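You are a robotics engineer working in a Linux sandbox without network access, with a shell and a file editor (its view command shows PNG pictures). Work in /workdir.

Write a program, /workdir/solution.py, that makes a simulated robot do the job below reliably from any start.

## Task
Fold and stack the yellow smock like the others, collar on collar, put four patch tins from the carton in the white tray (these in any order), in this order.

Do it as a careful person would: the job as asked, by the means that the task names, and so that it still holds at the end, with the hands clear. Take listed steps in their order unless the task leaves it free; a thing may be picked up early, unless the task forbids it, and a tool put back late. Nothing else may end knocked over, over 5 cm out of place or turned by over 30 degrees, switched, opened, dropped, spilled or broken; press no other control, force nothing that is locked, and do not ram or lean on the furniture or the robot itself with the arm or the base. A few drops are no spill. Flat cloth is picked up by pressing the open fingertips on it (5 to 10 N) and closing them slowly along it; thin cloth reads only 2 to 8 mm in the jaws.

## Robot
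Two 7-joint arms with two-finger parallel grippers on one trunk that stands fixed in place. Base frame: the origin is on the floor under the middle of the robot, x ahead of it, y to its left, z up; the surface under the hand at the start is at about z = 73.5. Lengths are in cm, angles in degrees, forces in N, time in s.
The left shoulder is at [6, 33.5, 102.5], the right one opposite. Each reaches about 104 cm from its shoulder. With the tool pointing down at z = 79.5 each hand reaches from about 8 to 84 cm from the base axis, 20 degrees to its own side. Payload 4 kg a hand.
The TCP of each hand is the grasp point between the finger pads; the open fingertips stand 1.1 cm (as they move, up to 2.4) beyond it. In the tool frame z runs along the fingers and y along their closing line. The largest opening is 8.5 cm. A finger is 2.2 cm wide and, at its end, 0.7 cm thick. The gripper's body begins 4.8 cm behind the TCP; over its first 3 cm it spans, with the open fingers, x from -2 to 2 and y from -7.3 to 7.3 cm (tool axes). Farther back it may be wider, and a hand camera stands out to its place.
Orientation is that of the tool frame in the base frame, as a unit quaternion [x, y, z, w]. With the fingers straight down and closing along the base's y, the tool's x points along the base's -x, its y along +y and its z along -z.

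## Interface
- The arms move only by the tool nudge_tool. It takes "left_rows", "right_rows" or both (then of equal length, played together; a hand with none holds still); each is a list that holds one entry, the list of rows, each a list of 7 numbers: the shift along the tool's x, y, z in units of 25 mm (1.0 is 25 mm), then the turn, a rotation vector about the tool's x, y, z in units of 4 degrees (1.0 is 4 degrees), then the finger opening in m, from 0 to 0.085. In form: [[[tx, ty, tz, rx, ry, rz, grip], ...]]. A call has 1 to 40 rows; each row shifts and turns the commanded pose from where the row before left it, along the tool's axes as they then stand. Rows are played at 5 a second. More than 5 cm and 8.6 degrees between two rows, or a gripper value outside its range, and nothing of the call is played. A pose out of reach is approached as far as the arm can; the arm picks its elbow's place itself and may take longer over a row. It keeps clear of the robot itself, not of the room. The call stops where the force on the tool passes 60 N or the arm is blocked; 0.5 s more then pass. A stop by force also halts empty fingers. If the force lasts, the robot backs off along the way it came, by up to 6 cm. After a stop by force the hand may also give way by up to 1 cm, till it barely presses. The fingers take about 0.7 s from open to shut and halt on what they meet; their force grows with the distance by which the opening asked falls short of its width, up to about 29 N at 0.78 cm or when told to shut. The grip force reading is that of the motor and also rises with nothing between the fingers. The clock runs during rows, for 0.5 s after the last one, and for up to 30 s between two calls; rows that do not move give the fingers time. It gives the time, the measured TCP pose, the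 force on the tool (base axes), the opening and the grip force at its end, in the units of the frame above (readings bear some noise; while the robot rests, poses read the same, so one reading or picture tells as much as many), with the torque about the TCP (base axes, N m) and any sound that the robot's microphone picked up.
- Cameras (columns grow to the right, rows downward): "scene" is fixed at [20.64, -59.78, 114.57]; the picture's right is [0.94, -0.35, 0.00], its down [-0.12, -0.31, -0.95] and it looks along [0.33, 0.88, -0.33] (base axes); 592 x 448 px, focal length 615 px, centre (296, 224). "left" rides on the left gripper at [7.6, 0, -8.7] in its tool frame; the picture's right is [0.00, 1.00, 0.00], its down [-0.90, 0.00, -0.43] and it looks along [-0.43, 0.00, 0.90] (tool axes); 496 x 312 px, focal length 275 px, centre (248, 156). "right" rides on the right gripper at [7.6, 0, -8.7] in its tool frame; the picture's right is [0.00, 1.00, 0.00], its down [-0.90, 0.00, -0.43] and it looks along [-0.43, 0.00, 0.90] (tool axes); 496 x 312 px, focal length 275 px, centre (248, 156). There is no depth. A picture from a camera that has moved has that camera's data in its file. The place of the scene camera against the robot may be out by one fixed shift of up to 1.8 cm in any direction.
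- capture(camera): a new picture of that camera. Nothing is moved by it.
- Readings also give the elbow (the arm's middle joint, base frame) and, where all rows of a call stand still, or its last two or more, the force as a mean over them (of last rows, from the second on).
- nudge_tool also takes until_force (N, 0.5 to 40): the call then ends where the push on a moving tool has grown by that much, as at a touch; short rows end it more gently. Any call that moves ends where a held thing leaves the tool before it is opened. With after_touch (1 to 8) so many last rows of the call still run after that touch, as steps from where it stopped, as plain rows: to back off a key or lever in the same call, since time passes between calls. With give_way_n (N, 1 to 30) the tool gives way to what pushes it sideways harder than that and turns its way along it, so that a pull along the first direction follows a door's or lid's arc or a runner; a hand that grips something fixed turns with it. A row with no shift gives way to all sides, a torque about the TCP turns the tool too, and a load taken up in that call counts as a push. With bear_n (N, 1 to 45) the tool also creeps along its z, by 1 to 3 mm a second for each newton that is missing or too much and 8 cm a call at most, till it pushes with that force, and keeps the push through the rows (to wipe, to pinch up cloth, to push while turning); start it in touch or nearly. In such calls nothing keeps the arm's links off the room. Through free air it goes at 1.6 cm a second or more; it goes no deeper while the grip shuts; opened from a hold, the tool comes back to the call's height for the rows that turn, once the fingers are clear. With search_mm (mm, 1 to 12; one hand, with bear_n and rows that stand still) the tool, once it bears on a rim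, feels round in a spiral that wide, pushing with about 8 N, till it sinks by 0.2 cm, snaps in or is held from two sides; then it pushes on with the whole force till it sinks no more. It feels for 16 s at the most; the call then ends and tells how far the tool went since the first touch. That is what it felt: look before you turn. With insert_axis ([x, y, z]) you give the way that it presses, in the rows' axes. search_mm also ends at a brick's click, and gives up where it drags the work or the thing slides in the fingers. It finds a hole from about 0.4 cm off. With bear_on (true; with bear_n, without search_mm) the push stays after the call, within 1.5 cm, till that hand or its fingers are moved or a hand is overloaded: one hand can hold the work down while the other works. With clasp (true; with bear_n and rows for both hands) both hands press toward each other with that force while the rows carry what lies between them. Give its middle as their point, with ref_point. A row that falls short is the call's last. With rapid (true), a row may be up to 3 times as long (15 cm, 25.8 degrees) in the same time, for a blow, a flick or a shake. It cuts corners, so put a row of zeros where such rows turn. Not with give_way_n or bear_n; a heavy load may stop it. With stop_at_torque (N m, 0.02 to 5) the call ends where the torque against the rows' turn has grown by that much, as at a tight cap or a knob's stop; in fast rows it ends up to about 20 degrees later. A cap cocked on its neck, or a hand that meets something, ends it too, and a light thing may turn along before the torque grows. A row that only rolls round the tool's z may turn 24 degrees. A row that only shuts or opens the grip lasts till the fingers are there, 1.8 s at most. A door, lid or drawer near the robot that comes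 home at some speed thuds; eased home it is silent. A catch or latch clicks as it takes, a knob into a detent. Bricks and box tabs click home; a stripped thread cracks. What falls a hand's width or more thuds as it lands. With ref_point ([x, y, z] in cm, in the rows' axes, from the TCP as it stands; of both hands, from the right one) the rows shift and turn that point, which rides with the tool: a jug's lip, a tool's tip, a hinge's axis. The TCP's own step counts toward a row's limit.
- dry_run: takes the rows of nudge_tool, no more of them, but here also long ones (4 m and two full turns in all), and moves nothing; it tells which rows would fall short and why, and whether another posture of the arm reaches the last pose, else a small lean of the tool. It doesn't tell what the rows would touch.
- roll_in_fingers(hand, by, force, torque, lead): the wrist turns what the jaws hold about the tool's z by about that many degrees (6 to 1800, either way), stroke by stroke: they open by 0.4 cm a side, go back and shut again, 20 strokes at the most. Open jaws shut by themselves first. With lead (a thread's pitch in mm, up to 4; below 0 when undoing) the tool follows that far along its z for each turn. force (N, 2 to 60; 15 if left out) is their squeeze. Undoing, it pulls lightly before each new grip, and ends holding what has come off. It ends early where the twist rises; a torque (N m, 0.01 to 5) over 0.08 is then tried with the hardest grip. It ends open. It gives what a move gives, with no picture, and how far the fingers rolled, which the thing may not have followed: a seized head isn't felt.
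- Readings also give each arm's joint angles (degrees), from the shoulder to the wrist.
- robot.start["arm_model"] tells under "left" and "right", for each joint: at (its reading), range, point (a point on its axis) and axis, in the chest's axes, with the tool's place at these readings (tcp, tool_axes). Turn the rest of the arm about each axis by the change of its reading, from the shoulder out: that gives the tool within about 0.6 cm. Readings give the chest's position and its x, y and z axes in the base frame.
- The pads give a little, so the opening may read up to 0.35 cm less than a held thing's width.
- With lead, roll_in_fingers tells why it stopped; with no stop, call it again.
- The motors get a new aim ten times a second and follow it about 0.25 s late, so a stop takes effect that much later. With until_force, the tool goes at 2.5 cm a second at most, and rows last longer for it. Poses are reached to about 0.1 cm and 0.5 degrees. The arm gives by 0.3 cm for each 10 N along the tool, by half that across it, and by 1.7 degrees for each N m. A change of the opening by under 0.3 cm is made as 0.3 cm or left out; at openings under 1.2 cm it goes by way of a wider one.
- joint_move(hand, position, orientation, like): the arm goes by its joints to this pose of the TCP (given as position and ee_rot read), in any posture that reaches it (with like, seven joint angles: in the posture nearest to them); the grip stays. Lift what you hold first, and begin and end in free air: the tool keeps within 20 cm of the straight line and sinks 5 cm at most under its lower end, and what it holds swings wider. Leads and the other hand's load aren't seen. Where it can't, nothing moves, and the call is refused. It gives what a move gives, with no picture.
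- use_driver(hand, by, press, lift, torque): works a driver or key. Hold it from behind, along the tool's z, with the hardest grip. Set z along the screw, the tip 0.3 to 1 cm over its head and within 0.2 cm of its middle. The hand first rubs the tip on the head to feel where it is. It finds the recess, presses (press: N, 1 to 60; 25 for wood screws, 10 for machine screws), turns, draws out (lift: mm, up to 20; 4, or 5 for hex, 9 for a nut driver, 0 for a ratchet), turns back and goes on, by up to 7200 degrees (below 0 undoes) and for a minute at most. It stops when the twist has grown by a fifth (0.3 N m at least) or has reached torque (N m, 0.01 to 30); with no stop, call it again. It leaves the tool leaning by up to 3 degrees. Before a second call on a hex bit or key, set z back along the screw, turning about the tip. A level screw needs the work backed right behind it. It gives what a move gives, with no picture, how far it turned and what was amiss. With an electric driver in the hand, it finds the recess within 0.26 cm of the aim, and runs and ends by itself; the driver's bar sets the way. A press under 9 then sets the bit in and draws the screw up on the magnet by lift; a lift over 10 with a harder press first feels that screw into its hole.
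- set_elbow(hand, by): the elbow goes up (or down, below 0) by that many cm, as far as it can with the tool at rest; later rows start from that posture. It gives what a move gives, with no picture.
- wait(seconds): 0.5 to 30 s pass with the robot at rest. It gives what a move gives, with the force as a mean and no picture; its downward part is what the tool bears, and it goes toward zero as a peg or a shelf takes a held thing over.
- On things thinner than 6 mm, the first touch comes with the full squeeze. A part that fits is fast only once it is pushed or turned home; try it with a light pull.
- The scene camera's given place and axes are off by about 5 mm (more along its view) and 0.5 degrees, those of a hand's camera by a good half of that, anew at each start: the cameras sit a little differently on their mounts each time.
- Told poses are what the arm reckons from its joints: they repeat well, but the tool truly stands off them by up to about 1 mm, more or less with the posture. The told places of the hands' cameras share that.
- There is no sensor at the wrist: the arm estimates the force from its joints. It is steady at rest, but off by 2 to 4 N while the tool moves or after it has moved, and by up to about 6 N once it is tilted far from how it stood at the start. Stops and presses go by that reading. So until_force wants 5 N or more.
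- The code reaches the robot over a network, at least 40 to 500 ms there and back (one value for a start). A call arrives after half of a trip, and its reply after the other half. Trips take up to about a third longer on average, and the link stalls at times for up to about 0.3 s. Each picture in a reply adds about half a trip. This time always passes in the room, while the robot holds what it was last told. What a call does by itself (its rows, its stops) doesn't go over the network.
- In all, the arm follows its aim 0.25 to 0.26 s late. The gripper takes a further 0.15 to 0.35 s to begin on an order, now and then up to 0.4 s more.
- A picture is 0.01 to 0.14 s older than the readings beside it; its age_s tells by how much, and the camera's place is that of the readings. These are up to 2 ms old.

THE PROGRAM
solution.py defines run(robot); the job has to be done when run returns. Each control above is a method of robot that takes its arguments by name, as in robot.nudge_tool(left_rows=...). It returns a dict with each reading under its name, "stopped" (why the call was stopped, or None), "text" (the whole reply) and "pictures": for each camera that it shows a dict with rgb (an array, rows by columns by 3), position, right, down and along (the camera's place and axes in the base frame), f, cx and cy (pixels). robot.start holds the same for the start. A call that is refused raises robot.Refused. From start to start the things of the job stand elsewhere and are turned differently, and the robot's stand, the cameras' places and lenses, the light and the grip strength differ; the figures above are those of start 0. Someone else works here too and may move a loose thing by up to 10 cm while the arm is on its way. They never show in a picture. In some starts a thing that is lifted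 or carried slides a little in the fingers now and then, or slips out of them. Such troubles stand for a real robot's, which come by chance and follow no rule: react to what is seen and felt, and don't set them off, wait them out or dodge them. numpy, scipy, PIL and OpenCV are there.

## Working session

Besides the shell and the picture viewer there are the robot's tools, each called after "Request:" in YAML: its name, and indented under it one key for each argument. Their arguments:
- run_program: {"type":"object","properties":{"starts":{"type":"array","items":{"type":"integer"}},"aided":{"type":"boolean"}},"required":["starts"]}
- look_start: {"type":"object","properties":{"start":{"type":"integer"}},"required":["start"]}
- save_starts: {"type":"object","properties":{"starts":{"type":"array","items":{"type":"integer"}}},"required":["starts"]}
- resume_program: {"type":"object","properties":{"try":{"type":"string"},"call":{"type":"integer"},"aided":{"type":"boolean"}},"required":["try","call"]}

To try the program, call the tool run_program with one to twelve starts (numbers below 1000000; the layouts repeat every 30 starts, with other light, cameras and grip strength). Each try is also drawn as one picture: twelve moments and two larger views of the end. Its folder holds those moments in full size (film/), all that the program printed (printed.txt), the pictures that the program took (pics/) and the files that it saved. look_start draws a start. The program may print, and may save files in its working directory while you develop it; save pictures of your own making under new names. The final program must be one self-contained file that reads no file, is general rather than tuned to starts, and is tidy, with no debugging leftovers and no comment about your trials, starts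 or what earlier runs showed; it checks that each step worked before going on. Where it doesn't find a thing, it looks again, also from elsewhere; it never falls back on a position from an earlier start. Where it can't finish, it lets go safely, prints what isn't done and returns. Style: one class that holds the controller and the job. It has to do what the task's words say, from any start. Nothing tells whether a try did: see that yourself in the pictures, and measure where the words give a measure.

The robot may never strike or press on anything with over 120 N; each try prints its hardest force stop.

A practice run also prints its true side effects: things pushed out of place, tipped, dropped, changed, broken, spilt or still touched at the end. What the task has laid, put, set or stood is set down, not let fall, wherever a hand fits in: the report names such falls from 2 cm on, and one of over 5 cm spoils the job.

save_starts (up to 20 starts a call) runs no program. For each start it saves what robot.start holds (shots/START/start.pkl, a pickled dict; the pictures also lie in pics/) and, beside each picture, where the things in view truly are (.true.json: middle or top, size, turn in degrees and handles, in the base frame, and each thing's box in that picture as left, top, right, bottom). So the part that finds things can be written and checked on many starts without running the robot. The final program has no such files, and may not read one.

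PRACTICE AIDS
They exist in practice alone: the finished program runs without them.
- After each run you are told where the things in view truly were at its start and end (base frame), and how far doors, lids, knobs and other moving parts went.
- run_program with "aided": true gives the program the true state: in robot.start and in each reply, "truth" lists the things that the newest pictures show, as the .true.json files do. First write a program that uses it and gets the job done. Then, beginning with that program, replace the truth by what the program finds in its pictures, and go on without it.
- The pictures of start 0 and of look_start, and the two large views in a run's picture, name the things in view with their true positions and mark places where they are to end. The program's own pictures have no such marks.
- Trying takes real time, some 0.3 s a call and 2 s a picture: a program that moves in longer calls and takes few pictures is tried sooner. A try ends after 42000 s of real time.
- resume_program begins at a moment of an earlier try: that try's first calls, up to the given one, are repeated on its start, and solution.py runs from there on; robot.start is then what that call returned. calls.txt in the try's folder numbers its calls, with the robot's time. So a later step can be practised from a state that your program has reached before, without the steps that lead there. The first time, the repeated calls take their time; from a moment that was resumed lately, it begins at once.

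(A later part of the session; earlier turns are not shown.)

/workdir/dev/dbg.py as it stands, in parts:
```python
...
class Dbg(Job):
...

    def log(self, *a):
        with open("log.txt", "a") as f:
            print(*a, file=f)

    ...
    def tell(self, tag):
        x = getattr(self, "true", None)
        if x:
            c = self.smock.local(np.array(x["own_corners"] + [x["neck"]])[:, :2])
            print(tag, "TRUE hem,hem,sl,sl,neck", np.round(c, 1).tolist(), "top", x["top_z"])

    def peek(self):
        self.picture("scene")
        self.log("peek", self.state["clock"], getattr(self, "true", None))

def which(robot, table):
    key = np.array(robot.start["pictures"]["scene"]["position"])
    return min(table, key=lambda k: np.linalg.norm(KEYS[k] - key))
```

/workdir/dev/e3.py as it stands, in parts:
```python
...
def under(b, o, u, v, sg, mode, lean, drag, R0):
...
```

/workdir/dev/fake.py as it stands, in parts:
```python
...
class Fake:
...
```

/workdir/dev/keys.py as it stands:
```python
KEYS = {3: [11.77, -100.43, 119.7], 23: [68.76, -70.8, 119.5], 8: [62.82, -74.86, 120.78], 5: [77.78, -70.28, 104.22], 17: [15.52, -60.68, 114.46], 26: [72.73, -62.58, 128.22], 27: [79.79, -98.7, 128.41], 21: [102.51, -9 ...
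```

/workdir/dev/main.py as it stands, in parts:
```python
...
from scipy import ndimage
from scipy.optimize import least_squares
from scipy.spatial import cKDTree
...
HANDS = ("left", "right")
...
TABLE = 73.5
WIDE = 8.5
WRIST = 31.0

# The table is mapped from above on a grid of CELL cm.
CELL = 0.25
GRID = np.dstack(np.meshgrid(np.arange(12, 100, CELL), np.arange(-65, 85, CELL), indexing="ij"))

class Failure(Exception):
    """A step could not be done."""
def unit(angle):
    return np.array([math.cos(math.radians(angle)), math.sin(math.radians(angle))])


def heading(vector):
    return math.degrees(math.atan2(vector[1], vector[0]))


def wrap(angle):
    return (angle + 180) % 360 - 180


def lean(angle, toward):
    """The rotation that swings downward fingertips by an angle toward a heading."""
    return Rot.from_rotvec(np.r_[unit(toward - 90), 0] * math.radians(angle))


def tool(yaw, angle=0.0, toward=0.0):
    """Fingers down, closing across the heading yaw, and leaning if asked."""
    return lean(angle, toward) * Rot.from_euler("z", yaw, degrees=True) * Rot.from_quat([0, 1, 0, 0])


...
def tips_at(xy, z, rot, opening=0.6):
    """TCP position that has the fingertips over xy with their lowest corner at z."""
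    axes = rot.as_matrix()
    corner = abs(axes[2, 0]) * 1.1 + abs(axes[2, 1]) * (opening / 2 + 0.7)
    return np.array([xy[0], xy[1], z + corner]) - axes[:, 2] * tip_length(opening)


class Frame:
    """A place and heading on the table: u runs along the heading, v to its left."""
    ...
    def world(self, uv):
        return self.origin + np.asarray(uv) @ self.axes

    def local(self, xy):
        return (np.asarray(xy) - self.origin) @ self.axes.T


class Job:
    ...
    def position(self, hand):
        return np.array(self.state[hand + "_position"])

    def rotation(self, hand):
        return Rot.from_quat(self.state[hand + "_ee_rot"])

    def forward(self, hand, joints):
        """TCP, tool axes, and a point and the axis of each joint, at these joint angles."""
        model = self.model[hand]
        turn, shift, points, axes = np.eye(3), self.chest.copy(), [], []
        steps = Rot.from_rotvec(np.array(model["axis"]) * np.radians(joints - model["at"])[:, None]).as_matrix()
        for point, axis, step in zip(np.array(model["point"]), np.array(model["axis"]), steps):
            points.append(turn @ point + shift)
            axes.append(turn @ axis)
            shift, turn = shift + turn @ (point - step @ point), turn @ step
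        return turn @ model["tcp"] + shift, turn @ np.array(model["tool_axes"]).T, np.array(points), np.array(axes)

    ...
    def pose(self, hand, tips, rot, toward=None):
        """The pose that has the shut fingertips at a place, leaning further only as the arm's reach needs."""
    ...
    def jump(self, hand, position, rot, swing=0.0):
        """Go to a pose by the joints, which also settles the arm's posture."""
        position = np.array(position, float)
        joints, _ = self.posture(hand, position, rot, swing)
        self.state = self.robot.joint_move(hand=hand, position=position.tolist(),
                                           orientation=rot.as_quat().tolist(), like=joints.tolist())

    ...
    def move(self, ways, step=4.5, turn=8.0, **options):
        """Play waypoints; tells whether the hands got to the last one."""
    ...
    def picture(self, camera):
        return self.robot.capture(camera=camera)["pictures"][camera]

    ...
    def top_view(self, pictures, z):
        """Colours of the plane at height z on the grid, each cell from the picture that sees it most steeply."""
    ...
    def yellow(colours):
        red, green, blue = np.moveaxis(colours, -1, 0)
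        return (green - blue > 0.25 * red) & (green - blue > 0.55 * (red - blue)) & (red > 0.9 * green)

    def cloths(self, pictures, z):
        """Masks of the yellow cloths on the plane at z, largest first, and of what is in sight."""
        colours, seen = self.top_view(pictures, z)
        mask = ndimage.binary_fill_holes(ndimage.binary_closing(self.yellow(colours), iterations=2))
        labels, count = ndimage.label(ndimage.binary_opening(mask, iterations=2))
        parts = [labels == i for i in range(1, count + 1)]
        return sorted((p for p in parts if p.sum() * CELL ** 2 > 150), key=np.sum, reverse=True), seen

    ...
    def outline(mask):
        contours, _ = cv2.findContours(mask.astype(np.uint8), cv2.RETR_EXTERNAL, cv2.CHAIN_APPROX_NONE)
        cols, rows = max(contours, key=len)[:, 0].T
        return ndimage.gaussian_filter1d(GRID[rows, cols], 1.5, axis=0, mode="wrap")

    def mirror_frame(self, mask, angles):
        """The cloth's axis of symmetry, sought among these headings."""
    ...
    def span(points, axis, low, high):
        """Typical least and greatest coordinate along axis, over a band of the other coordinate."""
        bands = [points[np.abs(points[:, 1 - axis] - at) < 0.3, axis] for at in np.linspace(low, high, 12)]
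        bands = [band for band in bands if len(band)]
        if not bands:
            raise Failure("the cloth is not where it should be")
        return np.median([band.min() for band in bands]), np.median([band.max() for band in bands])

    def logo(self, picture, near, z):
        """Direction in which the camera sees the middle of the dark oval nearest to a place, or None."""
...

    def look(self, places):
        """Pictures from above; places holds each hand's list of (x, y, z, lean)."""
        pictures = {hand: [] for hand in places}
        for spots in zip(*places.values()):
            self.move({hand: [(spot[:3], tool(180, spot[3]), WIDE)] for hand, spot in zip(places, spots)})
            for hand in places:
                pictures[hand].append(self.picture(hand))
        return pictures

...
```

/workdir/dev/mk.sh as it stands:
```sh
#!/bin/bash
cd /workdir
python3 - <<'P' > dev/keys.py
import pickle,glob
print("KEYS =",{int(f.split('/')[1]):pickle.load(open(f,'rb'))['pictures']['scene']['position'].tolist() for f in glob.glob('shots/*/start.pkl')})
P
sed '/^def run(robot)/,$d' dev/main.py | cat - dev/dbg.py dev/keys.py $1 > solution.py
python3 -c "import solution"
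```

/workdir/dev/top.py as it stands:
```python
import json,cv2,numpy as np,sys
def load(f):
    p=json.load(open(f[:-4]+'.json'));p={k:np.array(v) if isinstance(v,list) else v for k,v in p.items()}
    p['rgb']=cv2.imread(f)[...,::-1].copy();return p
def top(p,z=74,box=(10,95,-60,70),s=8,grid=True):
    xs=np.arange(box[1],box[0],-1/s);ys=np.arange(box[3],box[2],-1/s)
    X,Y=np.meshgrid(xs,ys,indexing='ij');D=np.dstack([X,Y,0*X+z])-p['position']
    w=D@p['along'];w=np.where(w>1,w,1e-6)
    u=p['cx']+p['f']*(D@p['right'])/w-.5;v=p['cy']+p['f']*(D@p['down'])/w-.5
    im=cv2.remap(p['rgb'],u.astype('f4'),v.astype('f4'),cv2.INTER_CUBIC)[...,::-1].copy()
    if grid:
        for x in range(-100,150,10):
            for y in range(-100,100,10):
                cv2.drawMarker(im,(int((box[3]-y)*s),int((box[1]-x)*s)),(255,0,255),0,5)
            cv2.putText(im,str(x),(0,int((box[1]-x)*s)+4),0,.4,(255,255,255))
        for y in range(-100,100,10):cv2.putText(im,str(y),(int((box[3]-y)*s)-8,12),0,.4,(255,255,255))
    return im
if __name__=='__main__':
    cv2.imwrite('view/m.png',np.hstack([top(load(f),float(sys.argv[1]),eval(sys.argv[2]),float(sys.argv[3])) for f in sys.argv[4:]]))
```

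View /workdir/view/m.png

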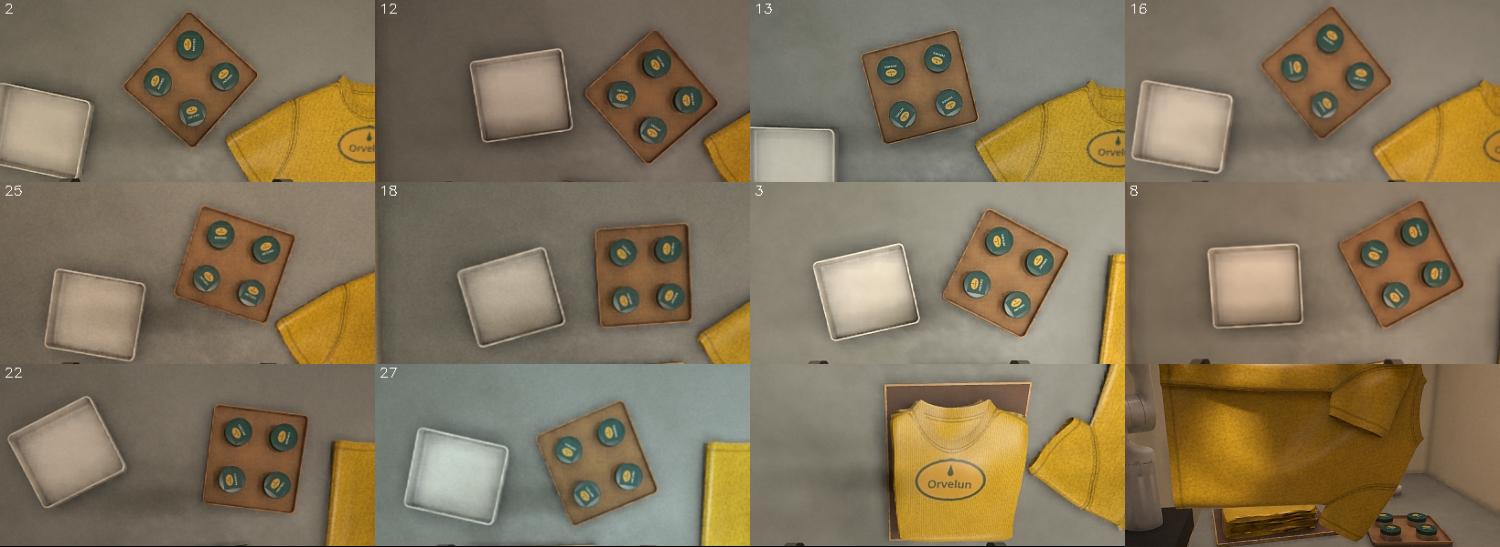

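```bash
cd /workdir; cp dev/main.py dev/main_009.py; python3 - <<'P'
s=open('dev/main.py').read()
a=s.index("    def look(self, places):")
s=s[:a]+'''    def find_tins(self, pictures):
        """Middles of the teal lids in sight."""
        red, green, blue = np.moveaxis(self.top_view(pictures, FLOOR + TIN_HEIGHT - 0.2)[0], -1, 0)
        teal = ((green > 1.15 * red) & (green > 0.85 * blue)).astype(np.float32)
        radius = np.hypot(*np.mgrid[-14:15, -14:15]) * CELL - TIN_RADIUS
        lid, around = (radius > -0.9) & (radius < 0), (radius > 0.2) & (radius < 0.8)
        score = cv2.GaussianBlur(cv2.filter2D(teal, -1, lid / lid.sum() - around / around.sum()), (0, 0), 1)
        labels, count = ndimage.label((score > 0.4) & (score > ndimage.maximum_filter(score, 21) - 0.08))
        return [GRID[labels == i].mean(0) for i in range(1, count + 1)]

    def find_tray(self, pictures):
        """The frame of the tray, found by its rim, which is whiter than the table on all four sides; or None."""
        colours, seen = self.top_view(pictures, TRAY_TOP)
        light = np.log(np.where(seen, colours[..., 2], np.median(colours[seen, 2]))).astype(np.float32)
        run = np.linspace(-0.8, 0.8, 14)
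        sides = np.array([np.roll(np.c_[np.full(14, sign), run], axis, 1) for axis in (0, 1) for sign in (1, -1)])
        rim = sides * (TRAY_INSIDE + 0.2)
        outside = rim + np.trunc(sides) * 0.9

        def contrast(origins, angle):
            def level(points):
                cells = (origins[:, None, None] + points @ Frame([0, 0], angle).axes - GRID[0, 0]) / CELL
                return ndimage.map_coordinates(light, np.moveaxis(cells, -1, 0), order=1, mode="nearest")

            steps = np.clip(level(rim) - level(outside), -0.5, 0.5).mean(2)
            return (steps.min(1) + steps.mean(1)) / 2

        white = light > cv2.blur(light, (101, 101)) + 0.12
        middles = GRID[::3, ::3][(cv2.blur(white.astype(np.float32), (49, 49)) > 0.3)[::3, ::3]]
        middles = middles[np.argsort(-ndimage.map_coordinates(cv2.blur(light, (57, 57)), ((middles - GRID[0, 0]) / CELL).T,
                                                              order=0))[:2500]]
        if not len(middles):
            return None
        scores = np.array([contrast(middles, angle) for angle in range(0, 180, 5)])
        turn, index = np.unravel_index(scores.argmax(), scores.shape)
        fits = []
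        for angle in (5 * turn, 5 * turn + 90):
            near = middles[index] + np.mgrid[-1.5:1.6:0.25, -1.5:1.6:0.25].reshape(2, -1).T
            first = np.r_[near[contrast(near, angle).argmax()], angle]
            fits.append(minimize(lambda fit: -contrast(fit[None, :2], fit[2])[0], first, method="Nelder-Mead",
                                 options={"initial_simplex": first + np.r_[[[0, 0, 0]], np.diag([0.4, 0.4, 3])]}))
        best = min(fits, key=lambda fit: fit.fun)
        return Frame(best.x[:2], best.x[2]) if best.fun < -0.25 else None

    def look(self, hand, x, y, z=110.0):
        """A picture from straight above a place."""
        rot = tool(180, np.interp(x, [40, 60], [5, 22]))
        self.move({hand: [(*self.pose(hand, np.array([x, y, z - 2.4]), rot), WIDE)]})
        return self.picture(hand)

    def look_at_smock(self, y):
        xs = (40, 60) if self.position("right")[0] < 50 else (60, 40)
        return [self.look("right", x, y) for x in xs]

    def measure_smock(self, pictures):
        """Learn the outline of the smock as it lies open; its frame runs from the hem's middle to the collar."""
        parts, _ = self.cloths(pictures, TABLE + 0.6)
        if not parts or parts[0].sum() * CELL ** 2 < 1200:
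            raise Failure("no open smock in sight")
        frame = self.mirror_frame(parts[0], range(0, 180, 2))
        cells = frame.local(GRID[parts[0]])
        if cells[np.abs(cells[:, 1]) > 0.9 * cells[:, 1].max(), 0].mean() < 0:
            frame, cells = Frame(frame.origin, wrap(frame.angle + 180)), -cells
        self.smock = Frame(frame.world([self.span(cells, 0, -12, 12)[0], 0]), frame.angle)
        self.body = self.smock.local(GRID[parts[0]])
        self.shape = self.smock.local(self.outline(parts[0]))
        self.length = self.body[:, 0].max()
        self.sleeve, self.hem = self.body[:, 1].max(), self.span(self.body, 1, 2, 8)[1]

    def measure_pile(self, pictures, near):
        """The top garment of the pile; its frame runs from the middle of its fold to the collar."""
        parts, _ = self.cloths(pictures, self.pile_top - 0.5)
        parts = [p for p in parts if np.linalg.norm(GRID[p].mean(0) - near) < 18]
        if not parts:
            raise Failure("no pile in sight")
        mask = parts[-1]
        middle, _, angle = cv2.minAreaRect(GRID[mask].astype(np.float32))

        def fullness(frame):
            along, across = frame.local(GRID[mask]).T
            return (along > along.max() - 2).sum() / np.ptp(across)

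        frame = min((Frame(middle, angle + quarter) for quarter in (0, 90, 180, 270)), key=fullness)
        cells = frame.local(GRID[mask])
        fold, (right, left) = self.span(cells, 0, -8, 8)[0], self.span(cells, 1, -8, 6)
        self.pile = Frame(frame.world([fold, (left + right) / 2]), wrap(frame.angle))
        self.pile_size = np.array([cells[:, 0].max() - fold, left - right]) + CELL

    def find_pile(self, pictures):
        colours, _ = self.top_view(pictures, TABLE + 0.6)
        apart = cKDTree(self.smock.world(self.body[::7])).query(GRID, distance_upper_bound=4)[0] > 3
        depth = ndimage.distance_transform_edt(ndimage.binary_fill_holes(self.yellow(colours)) & apart) * CELL
        if depth.max() < 7:
            raise Failure("no pile in sight")
        x, y = middle = GRID[depth > depth.max() - 1.5].mean(0)
        views = [self.look("left", x + 10, y + side, 110) for side in (9, -11)]
        rays = [self.logo(view, middle, TABLE + 6) for view in views]
        self.pile_top = TABLE + 7
        if all(ray is not None for ray in rays):
            reach = np.linalg.lstsq(np.c_[rays[0], -rays[1]], views[1]["position"] - views[0]["position"])[0]
            self.pile_top = views[0]["position"][2] + reach[0] * rays[0][2]
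            middle = (views[0]["position"] + reach[0] * rays[0])[:2]
        self.measure_pile([self.look("left", middle[0] + 4, middle[1] - 5, 113)], middle)

    def survey(self):
        """Bring both arms into their working posture, then find and measure the smock and its pile."""
        self.move({hand: [(np.r_[self.position(hand)[:2], 108],)] for hand in HANDS})
        self.jump("left", (42, 36, 112), tool(180, 5))
        self.jump("right", (40, -12, 110), tool(180, 5))
        self.measure_smock(self.look_at_smock(-12))
        y = self.smock.world([self.length / 2, 0])[1]
        if abs(y + 12) > 3:
            self.measure_smock(self.look_at_smock(y))
        self.find_pile([self.picture("left")])

    def track_smock(self, guess, kept):
        """Look at the smock again and fit the part of its outline that is still unfolded; gives its cells."""
        middle = guess.world([self.length / 2, 0])
        self.move({hand: [(*self.pose(hand, self.tips(hand) + [0, 0, 8], self.rotation(hand)), WIDE)] for hand in HANDS})
        self.move({"left": [(np.r_[self.pile.world([16, 0]), 113], tool(180, 5))],
                   "right": [self.pose("right", np.array([60, middle[1], 107.6]), tool(180, 22))]})
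        parts, _ = self.cloths(self.look_at_smock(middle[1]), TABLE + 0.8)
        parts = [p for p in parts if np.linalg.norm(GRID[p].mean(0) - middle) < 18]
        if not parts:
            raise Failure("the smock is not in sight")
        tree, points = cKDTree(self.outline(parts[0])), self.shape[kept]
        fits = [least_squares(lambda fit: tree.query(Frame(fit[:2], fit[2]).world(points))[0],
                              np.r_[guess.world([0, off]), guess.angle], loss="soft_l1", f_scale=0.3)
                for off in (-4, 0, 4)]
        best = min(fits, key=lambda fit: fit.cost)
        self.smock, self.misfit = Frame(best.x[:2], best.x[2]), best.fun.mean()
        return self.smock.local(GRID[parts[0]])

    # ---------------------------------------------------------------- cloth

    def pinch(self, spots, rots, surface, opening=4.0, force=7):
        """Press the open fingertips of both hands on the cloth and close them along it."""
        def above(height):
            return {hand: [(tips_at(spots[hand], surface + height, rots[hand], opening), rots[hand], opening)]
                    for hand in spots}

        self.move(above(1.3))
        self.move(above(-0.6), step=0.5, until_force=5)
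        self.move({hand: [(None, None, opening / 2), (None, None, 0)] for hand in spots}, bear_n=force)

    def carry(self, rots, stations, step=2.5):
        """Take the held cloth through stations: (turn since the pinch, each hand's fingertips)."""
        return self.move({hand: [self.pose(hand, tips[hand], Rot.from_euler("z", turn, degrees=True) * rots[hand])
                                 for turn, tips in stations] for hand in HANDS}, step=step)

    def release(self, away, opening=3.0, rise=4.0):
        self.move({hand: [(None, None, opening), self.pose(hand, self.tips(hand) + np.r_[away, rise], self.rotation(hand))]
                   for hand in HANDS})

    def fold_side(self, side, v, drag, goal=None):
        """Lift the crease at v till the side hangs from it, then draw it down outward so that the side goes under.

        The smock is dragged outward by drag. With a goal, it is lifted whole, turned round and laid there.
        """
        start = self.smock
        laid = goal or Frame(start.world([0, side * drag]), start.angle)
        shoulder = self.span(self.body, 0, side * v - 0.5, side * v + 0.5)[1]
        ends = {"left": np.array([2.5, side * v]), "right": np.array([shoulder - 2.8, side * v])}
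        spots = {hand: start.world(ends[hand]) for hand in HANDS}
        far = max(HANDS, key=lambda hand: spots[hand][0])
        ahead = heading(spots[far] - sum(spots.values()) / 2)
        rots = {"left": tool(180 + start.angle), "right": tool(180 + ahead)}
        rots[far] = lean(15, ahead) * rots[far]
        rots = {hand: self.pose(hand, np.r_[spots[hand], TABLE], rots[hand], ahead)[1] for hand in HANDS}

        def station(frame, out, sleeve_height, hem_height=None):
            heights = {"left": hem_height or sleeve_height, "right": sleeve_height}
            return frame.angle - start.angle, {hand: np.r_[frame.world(ends[hand] + [0, side * out]), TABLE + heights[hand]]
                                               for hand in HANDS}

        lay = [station(laid, out - drag, *heights) for out, *heights in self.path(self.sleeve - v, self.hem - v, drag)]
        rightmost = min(tips["right"][1] for _, tips in lay)
        swing = {"left": 0, "right": float(np.clip(-2 * (rightmost + 6), 0, 32))}
        for hand in ("right", "left"):
            self.jump(hand, *self.pose(hand, np.r_[spots[hand], TABLE + 14], rots[hand]), swing[hand])
        self.pinch(spots, rots, TABLE + 0.2)
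        way = [station(start, -1, 3)]
        if goal:
            middle, hang = sum(ends.values()) / 2, self.sleeve + v
            first = np.array([45, start.world(middle - [0, side * 12])[1]])
            last = np.array([43, laid.world(middle - [0, side * (hang + drag)])[1]])
            for part in np.linspace(0, 1, 9):
                turned = Frame([0, 0], start.angle + (laid.angle - start.angle) % 360 * part)
                way.append(station(Frame(first + (last - first) * part - turned.world(middle), turned.angle), 0, hang + 2.5))
            self.carry(rots, way, 4)
            way = [station(laid, -out * hang - drag, height * hang) for out, height in ((0.82, 0.9), (0.55, 0.72), (0.42, 0.6))]
        self.carry(rots, way + lay[:1], 3)
        self.peek()
        self.carry(rots, lay[1:])
        self.release(side * laid.axes[1] * 2)
        return Frame(laid.world([0, side * 1.5]), laid.angle)

    def stack(self, cells):
        """Lift the strip by its middle, so that it hangs in half, and draw it down onto the pile."""
        pile = self.pile
        (hem, chest) = (np.array([u + 4, np.mean(self.span(cells, 1, u, u + 8))]) for u in (3, 30))
        frame = Frame(self.smock.world(hem - (chest - hem) * hem[0] / (chest - hem)[0]), self.smock.angle + heading(chest - hem))
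        u = self.length - self.pile_size[0] - self.LONGER
        right, left = self.span(frame.local(self.smock.world(cells)), 1, u - 4, u + 4)
        across = {"left": left - self.INSET, "right": right + self.INSET}
        spots = {hand: frame.world([u, across[hand]]) for hand in HANDS}
        rots = {"left": tool(frame.angle - 90, 12, frame.angle - 90), "right": tool(frame.angle - 90, 18, frame.angle + 90)}
        rots = {hand: self.pose(hand, np.r_[spots[hand], TABLE], rots[hand], frame.angle - 90)[1] for hand in HANDS}
        for hand in ("right", "left"):
            self.jump(hand, *self.pose(hand, np.r_[spots[hand], TABLE + 14], rots[hand]))
        self.pinch(spots, rots, TABLE + 0.6, self.BITE, self.FORCE)
        self.note("held", [self.state[h + "_opening"] for h in HANDS])
        ridge = self.BITE / 2 - 0.3
        hang = u - ridge

        def lifted(height):
            return 0, {hand: np.r_[spots[hand], height] for hand in HANDS}

        def over(along, height):
            return pile.angle - frame.angle, {hand: np.r_[pile.world([along, across[hand]]), self.pile_top + height]
                                              for hand in HANDS}

        self.carry(rots, [lifted(TABLE + 8), lifted(self.pile_top + hang), over(37, hang + 0.5), over(32, hang - 2)], 3.3)
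        self.peek()
        self.carry(rots, [over(24, hang - 3), over(16, hang - 6), over(ridge + 6.5, 9.5), over(ridge + 2, 4.5), over(ridge - 0.2, 2.2)])
        self.release(-pile.axes[0] * 1.5, 4.0, 6.0)

    # ---------------------------------------------------------------- tins

    @staticmethod
    def in_tray(tin, tray):
        return bool((np.abs(tray.local(tin)) < TRAY_INSIDE - TIN_RADIUS + 0.7).all())

    @staticmethod
    def room(middle, yaw, opening, others, tray=None):
        """The least gap that a held tin and the fingers keep from other tins and from the tray's walls."""
        corners = Frame(middle, yaw).world([[u, side * (opening / 2 + out)] for u in (-1.7, 0, 1.1)
                                            for side in (1, -1) for out in (0, 1.1)])
        gaps = [9.0]
        for other in others:
            gaps += [np.linalg.norm(middle - other) - 2 * TIN_RADIUS, np.linalg.norm(corners - other, axis=1).min() - TIN_RADIUS]
        if tray:
            gaps += [(TRAY_INSIDE - np.abs(tray.local(middle))).min() - TIN_RADIUS, (TRAY_INSIDE - np.abs(tray.local(corners))).min()]
        return min(gaps)

    def yaws(self, place):
        """Headings in which the left hand can lean out over a place."""
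        return heading(place - self.model["left"]["point"][1][:2]) + np.arange(-50, 51, 5)

    def free_place(self, tray, others):
        """Where in the tray the next tin goes, as far into a corner as leaves room, and the hand's heading there."""
        spots = [tray.world([u, v]) for u in np.arange(-4.8, 4.9, 0.3) for v in np.arange(-3.9, 4, 0.3)]
        spots = [spot for spot in spots if all(np.linalg.norm(spot - other) > 2 * TIN_RADIUS + 0.3 for other in others)]

        def merit(choice):
            return min(self.room(*choice, 5.6, others, tray), 0.7) * 10 + np.abs(tray.local(choice[0])).prod() ** 0.5

        if not spots:
            raise Failure("no room in the tray")
        return max(((spot, yaw) for spot in spots for yaw in self.yaws(tray.origin)[::2]), key=merit)

    def holds_tin(self):
        return abs(self.state["left_opening"] - 2 * TIN_RADIUS + 0.1) < 0.45

    def move_tin(self, tin, others, tray):
        """Take one tin to the tray, low over the table; tells whether it was set down there."""
        def at(place, yaw, z, opening):
            rot = tool(180 + yaw, 20, yaw)
            return tips_at(place, z, rot, 2 * TIN_RADIUS) - np.r_[unit(yaw) * 0.2, 0], rot, opening

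        low, clear = FLOOR + 0.6, FLOOR + 4.2
        place, place_yaw = self.free_place(tray, others)
        yaw = max(self.yaws(tin), key=lambda yaw: min(self.room(tin, yaw, 7.0, others), 2.0) - abs(yaw - self.yaws(tin).mean()) / 200)
        self.move({"left": [at(tin, yaw, FLOOR + 11, WIDE)]})
        seen = [spot for spot in self.find_tins([self.picture("left")]) if np.linalg.norm(spot - tin) < 1.5]
        if not seen:
            return False
        tin = seen[0]
        self.move({"left": [at(tin, yaw, clear, 7.0)]})
        if self.move({"left": [at(tin, yaw, low, 7.0)]}, step=0.8, until_force=8):
            self.move({"left": [(None, None, 4.3), (None, None, 4.3)]})
        if self.holds_tin():
            self.move({"left": [at(tin, yaw, clear, 4.3), at(place, place_yaw, clear, 4.3)]}, step=2.5)
        held = self.holds_tin()
        if held:
            self.move({"left": [at(place, place_yaw, low - 0.1, 4.3)]}, step=0.6, until_force=6)
            self.move({"left": [(None, None, 5.7), (None, None, 5.7)]})
        self.move({"left": [(self.position("left") + [0, 0, 7],)]}, step=2.5)
        return held

    def fill_tray(self):
        self.move({"right": [(self.position("right") + [0, -6, 6],), ((38, -25, 105), tool(180, 5), WIDE)]})
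        y = 38
        for _ in range(9):
            pictures = [self.look("left", 65, y, 104)]
            tins, tray = self.find_tins(pictures), self.find_tray(pictures)
            if tray is None or len(tins) < 4:
                pictures += [self.look("left", x, y, 108) for x, y in ((62, 58), (66, 22))]
                tins, tray = self.find_tins(pictures), self.find_tray(pictures)
            if tray is None:
                raise Failure("no tray in sight")
            waiting = [tin for tin in tins if not self.in_tray(tin, tray)]
            self.note("tray", tray.origin.round(1), round(tray.angle), "in", [tray.local(t).round(1).tolist() for t in tins if self.in_tray(t, tray)], len(waiting))
            if len(tins) - len(waiting) >= 4:
                return
            if not waiting:
                raise Failure("too few tins in sight")
            tin = min(waiting, key=lambda tin: np.linalg.norm(tin - tray.origin))
            y = (tray.origin[1] * 2 + min(tin[1] for tin in waiting)) / 3
            self.move_tin(tin, [other for other in tins if other is not tin], tray)
        raise Failure("not all tins are in the tray")
'''
s=s.replace("import least_squares","import least_squares, minimize")
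s=s.replace("WRIST = 31.0\n","WRIST = 31.0\nFLOOR = TABLE + 0.4\nTIN_RADIUS, TIN_HEIGHT = 2.5, 2.6\nTRAY_INSIDE, TRAY_TOP = np.array([8.1, 7.1]), TABLE + 3\n")
s=s.replace('''    def forward(self''','''    def tips(self, hand):
        """Where the shut fingertips would be, as pose() takes them."""
        return self.position(hand) - tips_at([0, 0], 0, self.rotation(hand))

    def forward(self''',1)
open('dev/main.py','w').write(s)
d=open('dev/dbg.py').read()
d=d.replace("    def log(self","    def note(self, *a):\n        self.log('NOTE', *a)\n\n    def log(self")
d=d.replace('print(tag, "TRUE hem,hem,sl,sl,neck", np.round(c, 1).tolist(), "top", x["top_z"])','self.note(tag, "TRUE", np.round(c, 1).tolist(), "top", x["top_z"])')
open('dev/dbg.py','w').write(d)
P
cat > dev/h3.py <<'P'
def pathD(S, H, d):
    return [(-S - 7, S + 1.5, H + 4.5), (4 - S, S - 3, H + 1.5), (d / 2 - 4, 8, min(H - 2.3, 5.5)), (d - 2, 3.3, 2.6), (d, 0.9, 0.9)]
def pathE(S, H, d):
    return [(-S - 6, S + 1.2, (S + 1.2) * .8), (4 - S, S - 3.8, (S - 3.8) * .75), (d / 2 - 6, 8.5, 6.2), (d - 3, 4, 3), (d, 0.9, 0.9)]
#        path  W    d1 d2 bite inset force
VAR = {1: (pathD, 21.8, 6, 2, 8, 4.5, 7), 2: (pathE, 21.8, 6, 2, 8, 4.5, 7), 12: (pathD, 21.8, 7, 4, 8.5, 4, 10), 13: (pathE, 22.4, 7, 4, 7, 4, 7),
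       16: (pathD, 21.2, 6, 1, 8.5, 5, 7), 20: (pathE, 21.2, 6, 3, 7, 4.5, 10), 3: (pathD, 21.8, 3, 3, 8, 4, 7), 8: (pathE, 21.8, 3, 2, 8, 4.5, 10),
       22: (pathD, 22.4, 5, 4, 8.5, 4.5, 7), 24: (pathE, 21.8, 5, 4, 7, 5, 7)}
def run(robot):
    j = Dbg(robot)
    j.path, W, d1, d2, j.BITE, j.INSET, j.FORCE = VAR[which(robot, VAR)]
    j.LONGER = 1.1
    j.survey()
    j.note("pile", j.pile.origin.round(1), round(j.pile.angle), j.pile_size.round(1), round(j.pile_top, 1))
    side, goal, v = 1, None, W / 2 - (d2 + 1) / 2 + 0.2
    if abs(j.smock.angle) > 90:
        side, goal = -1, Frame([25.5, max(-33, j.smock.world([25, 0])[1] - 20) + v], 0)
    g = j.fold_side(side, v, d1, goal)
    cells = j.track_smock(g, side * j.shape[:, 1] < v - 3)
    e = [j.span(cells * [1, side], 1, a, a + 8)[1] for a in (2, 18, 34)]
    j.note("fold1 v", round(v, 1), "edge", np.round(e, 1), "shift", g.local(j.smock.origin).round(1), round(wrap(j.smock.angle - g.angle), 1), "fit", round(j.misfit, 2)); j.tell("f1")
    d2 = float(np.clip(W - 2 * np.mean(e) - 1, 0, 6))
    g = j.fold_side(-side, W / 2 + 0.1, d2)
    cells = j.track_smock(g, np.abs(j.shape[:, 1]) < 8)
    e = np.array([j.span(cells, 1, a, a + 8) for a in (2, 18, 34)])
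    j.note("fold2 W", W, "d", round(d2, 1), "edges", e.round(1).tolist(), "shift", g.local(j.smock.origin).round(1), round(wrap(j.smock.angle - g.angle), 1), "fit", round(j.misfit, 2)); j.tell("f2")
    j.measure_pile([j.picture("left")], j.pile.world([12, 0]))
    j.stack(cells)
    c = j.pile.world([12, 0])
    j.move({"left": [(j.position("left") + [0, 0, 8],), ((c[0] + 5, c[1] + 12, 110), tool(225, 5), WIDE)], "right": [(j.position("right") + [0, 0, 8],), ((45, c[1] - 35, 100), tool(270, 10, 90), WIDE)]})
    pic = j.look("left", c[0] + 4, c[1], 113)
    cells = j.pile.local(GRID[[p for p in j.cloths([pic], j.pile_top + 1)[0] if np.linalg.norm(GRID[p].mean(0) - c) < 12][0]])
    j.note("packet u", cells[:, 0].min().round(1), cells[:, 0].max().round(1), "v", np.round([j.span(cells, 1, a, a + 3) for a in (1, 9, 17)], 1).tolist(), "max", cells[:, 1].min().round(1), cells[:, 1].max().round(1))
    j.move({"right": [((c[0], c[1] - 27, 88), tool(270, 65, 90))]})
    j.picture("right"); j.picture("scene")
    j.smock = j.pile; j.tell("end")
    j.fill_tray()
P
dev/mk.sh dev/h3.py
cat > dev/t_tins.py <<'P'
import sys,glob,time;sys.path[:0]=['/workdir','/workdir/dev']
import solution as S,pickle,numpy as np,cv2
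from top import load
LAY=pickle.load(open('dev/lay.pkl','rb'))
for d in sorted(glob.glob('runs/00[89]_*')):
    s=int(d.split('start')[1])%30
    class R: start=pickle.load(open(f'shots/{s}/start.pkl','rb'))
    j=S.Job(R); pic=load(sorted(glob.glob(d+'/pics/*left.png'))[2])
    t=time.time();tins=j.find_tins([pic]);tr=j.find_tray([pic]);t=time.time()-t
    T=np.array(LAY[s]['tins'])[:,:2] if LAY[s]['tins'] else None
    e=[] if T is None else [min(np.linalg.norm(x-q) for x in tins).round(2) for q in T]
    b=LAY[s]['tray']
    print(d[5:],len(tins),max(e,default=0),tr and ((tr.origin-b.mean(0)).round(1) if b is not None else tr.origin.round(1)),tr and b is not None and round((tr.angle-S.heading(b[2]-b[0])+90)%180-90,1),round(t,1))
P
python3 dev/t_tins.py
```

```text
008_start1 4 0.34 [-0.2 -0.4] -0.1 0.7
008_start12 4 0.23 [-0.1  0. ] -0.0 0.9
008_start13 4 0.58 None None 0.7
008_start16 4 0.38 [ 0.1 -0.4] 0.4 0.8
008_start2 4 0.6 [64.5 60.4] False 0.7
008_start25 4 0.25 [-0.  -0.1] -0.0 1.0
008_start26 4 0.22 [-0.1 -0.2] 0.0 1.0
008_start7 4 0.38 [-0. -0.] 0.4 0.7
009_start1 4 0.32 [-0.2 -0.4] -0.3 0.9
009_start12 4 0.17 [-0.  0.] -0.0 0.8
009_start13 4 0.55 None None 0.9
009_start16 4 0.38 [ 0.1 -0.4] 0.4 0.9
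009_start18 4 0.64 [-0.5 -0.4] 0.6 0.7
009_start2 4 0.61 [64.5 60.5] False 0.7
009_start22 4 0.27 [-0.1 -0.1] -0.8 0.7
009_start25 4 0.31 [-0.2 -0.1] -0.1 0.8
009_start26 4 0.18 [-0.1 -0.3] -0.1 0.9
009_start27 4 0.18 [ 0.1 -0.1] 0.1 0.7
009_start3 4 0.5 [0.3 0.1] -0.4 0.8
009_start8 4 0.47 [ 0.2 -0. ] 0.4 0.7
```

```bash
cd /workdir; cat > dev/t_fake.py <<'P'
from fake import *
import solution as S,time
LAY=pickle.load(open('/workdir/dev/lay.pkl','rb'))
for n in map(int,sys.argv[1:]):
    r=Fake(n);j=S.Dbg(r);j.log=lambda*a:0;L=LAY[n]
    j.path,j.BITE,j.INSET,j.FORCE,j.LONGER=S.pathD,8,4.5,7,1.1
    j.jump("left",(42,36,112),S.tool(180,5));j.jump("right",(40,-12,110),S.tool(180,5))
    j.smock=S.Frame(L['hem'],L['ang']);j.body=np.array([[u,v] for u in(0,46.3) for v in np.arange(-13,13,.1)]);j.sleeve,j.hem,j.length=27.2,17.9,50.3
    a=L['pile']['yaw']+90;j.pile=S.Frame(L['pile']['centre'][:2]-S.unit(a)*12,a);j.pile_top=80.5;j.pile_size=np.array([24.6,22])
    side,goal=1,None
    if abs(j.smock.angle)>90: side=-1;goal=S.Frame([25.5,max(-33,j.smock.world([25,0])[1]-20)+9.6],0)
    r.tag='f1';j.smock=j.fold_side(side,9.6,5,goal);j.look('left',42,30)
    r.tag='f2';j.smock=j.fold_side(-side,11,2);r.tag='st';j.stack(np.mgrid[0:50:.25,-11:11.1:.25].reshape(2,-1).T)
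    out=[]
    if L['tray'] is not None and L['tins']:
        r.tag='tin';j.look("left",65,38,104);b=L['tray'];tray=S.Frame(b.mean(0),S.heading(b[2]-b[0]));tins=[np.array(t[:2]) for t in L['tins']]
        j.holds_tin=lambda:True
        for i in range(4):
            o=tins[:i]+tins[i+1:];j.find_tins=lambda p:[tins[i]];t=time.time();pl,yaw=j.free_place(tray,o);t=time.time()-t
            j.move_tin(tins[i],o,tray);tins[i]=pl;out.append((*tray.local(pl).round(1).tolist(),round(yaw),round(j.room(pl,yaw,5.6,o,tray),1)))
    print(n,r.rows,len(r.notes),r.notes[:1],r.notes[-1:],out,round(t,1))
P
cd dev; python3 t_fake.py 0 16 12 8 24 22 | sed 's/np.float64//g'
```

```text
0 319 0 [] [] [(-3.3, -3.9, -8, (0.7)), (-3.3, 3.9, -8, (0.7)), (4.5, -2.1, 72, (0.8)), (3.6, 3.6, 2, (0.5))] 0.0
16 321 0 [] [] [(-3.3, 3.9, -18, (0.7)), (3.3, -3.9, -18, (0.7)), (3.0, 3.0, 22, (0.7)), (-3.6, -2.4, 32, (0.8))] 0.0
12 312 0 [] [] [(-3.3, 3.9, 6, (0.7)), (3.3, -3.9, -4, (0.7)), (3.0, 3.0, 46, (0.8)), (-3.6, -2.4, 46, (0.8))] 0.1
8 375 0 [] [] [(-3.3, 3.9, -1, (0.7)), (3.3, -3.9, -1, (0.7)), (-3.6, -2.7, 39, (0.7)), (3.0, 3.0, 39, (0.9))] 0.0
24 375 0 [] [] [(-3.3, 3.9, -8, (0.7)), (-3.3, -3.9, -8, (0.7)), (4.2, 2.4, 62, (0.7)), (3.6, -3.9, -8, (0.5))] 0.0
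22 388 0 [] [] [(-3.3, -3.9, 28, (0.7)), (-3.3, 3.9, 28, (0.7)), (3.9, 2.7, -22, (0.7)), (3.6, -3.0, 28, (0.6))] 0.0
```

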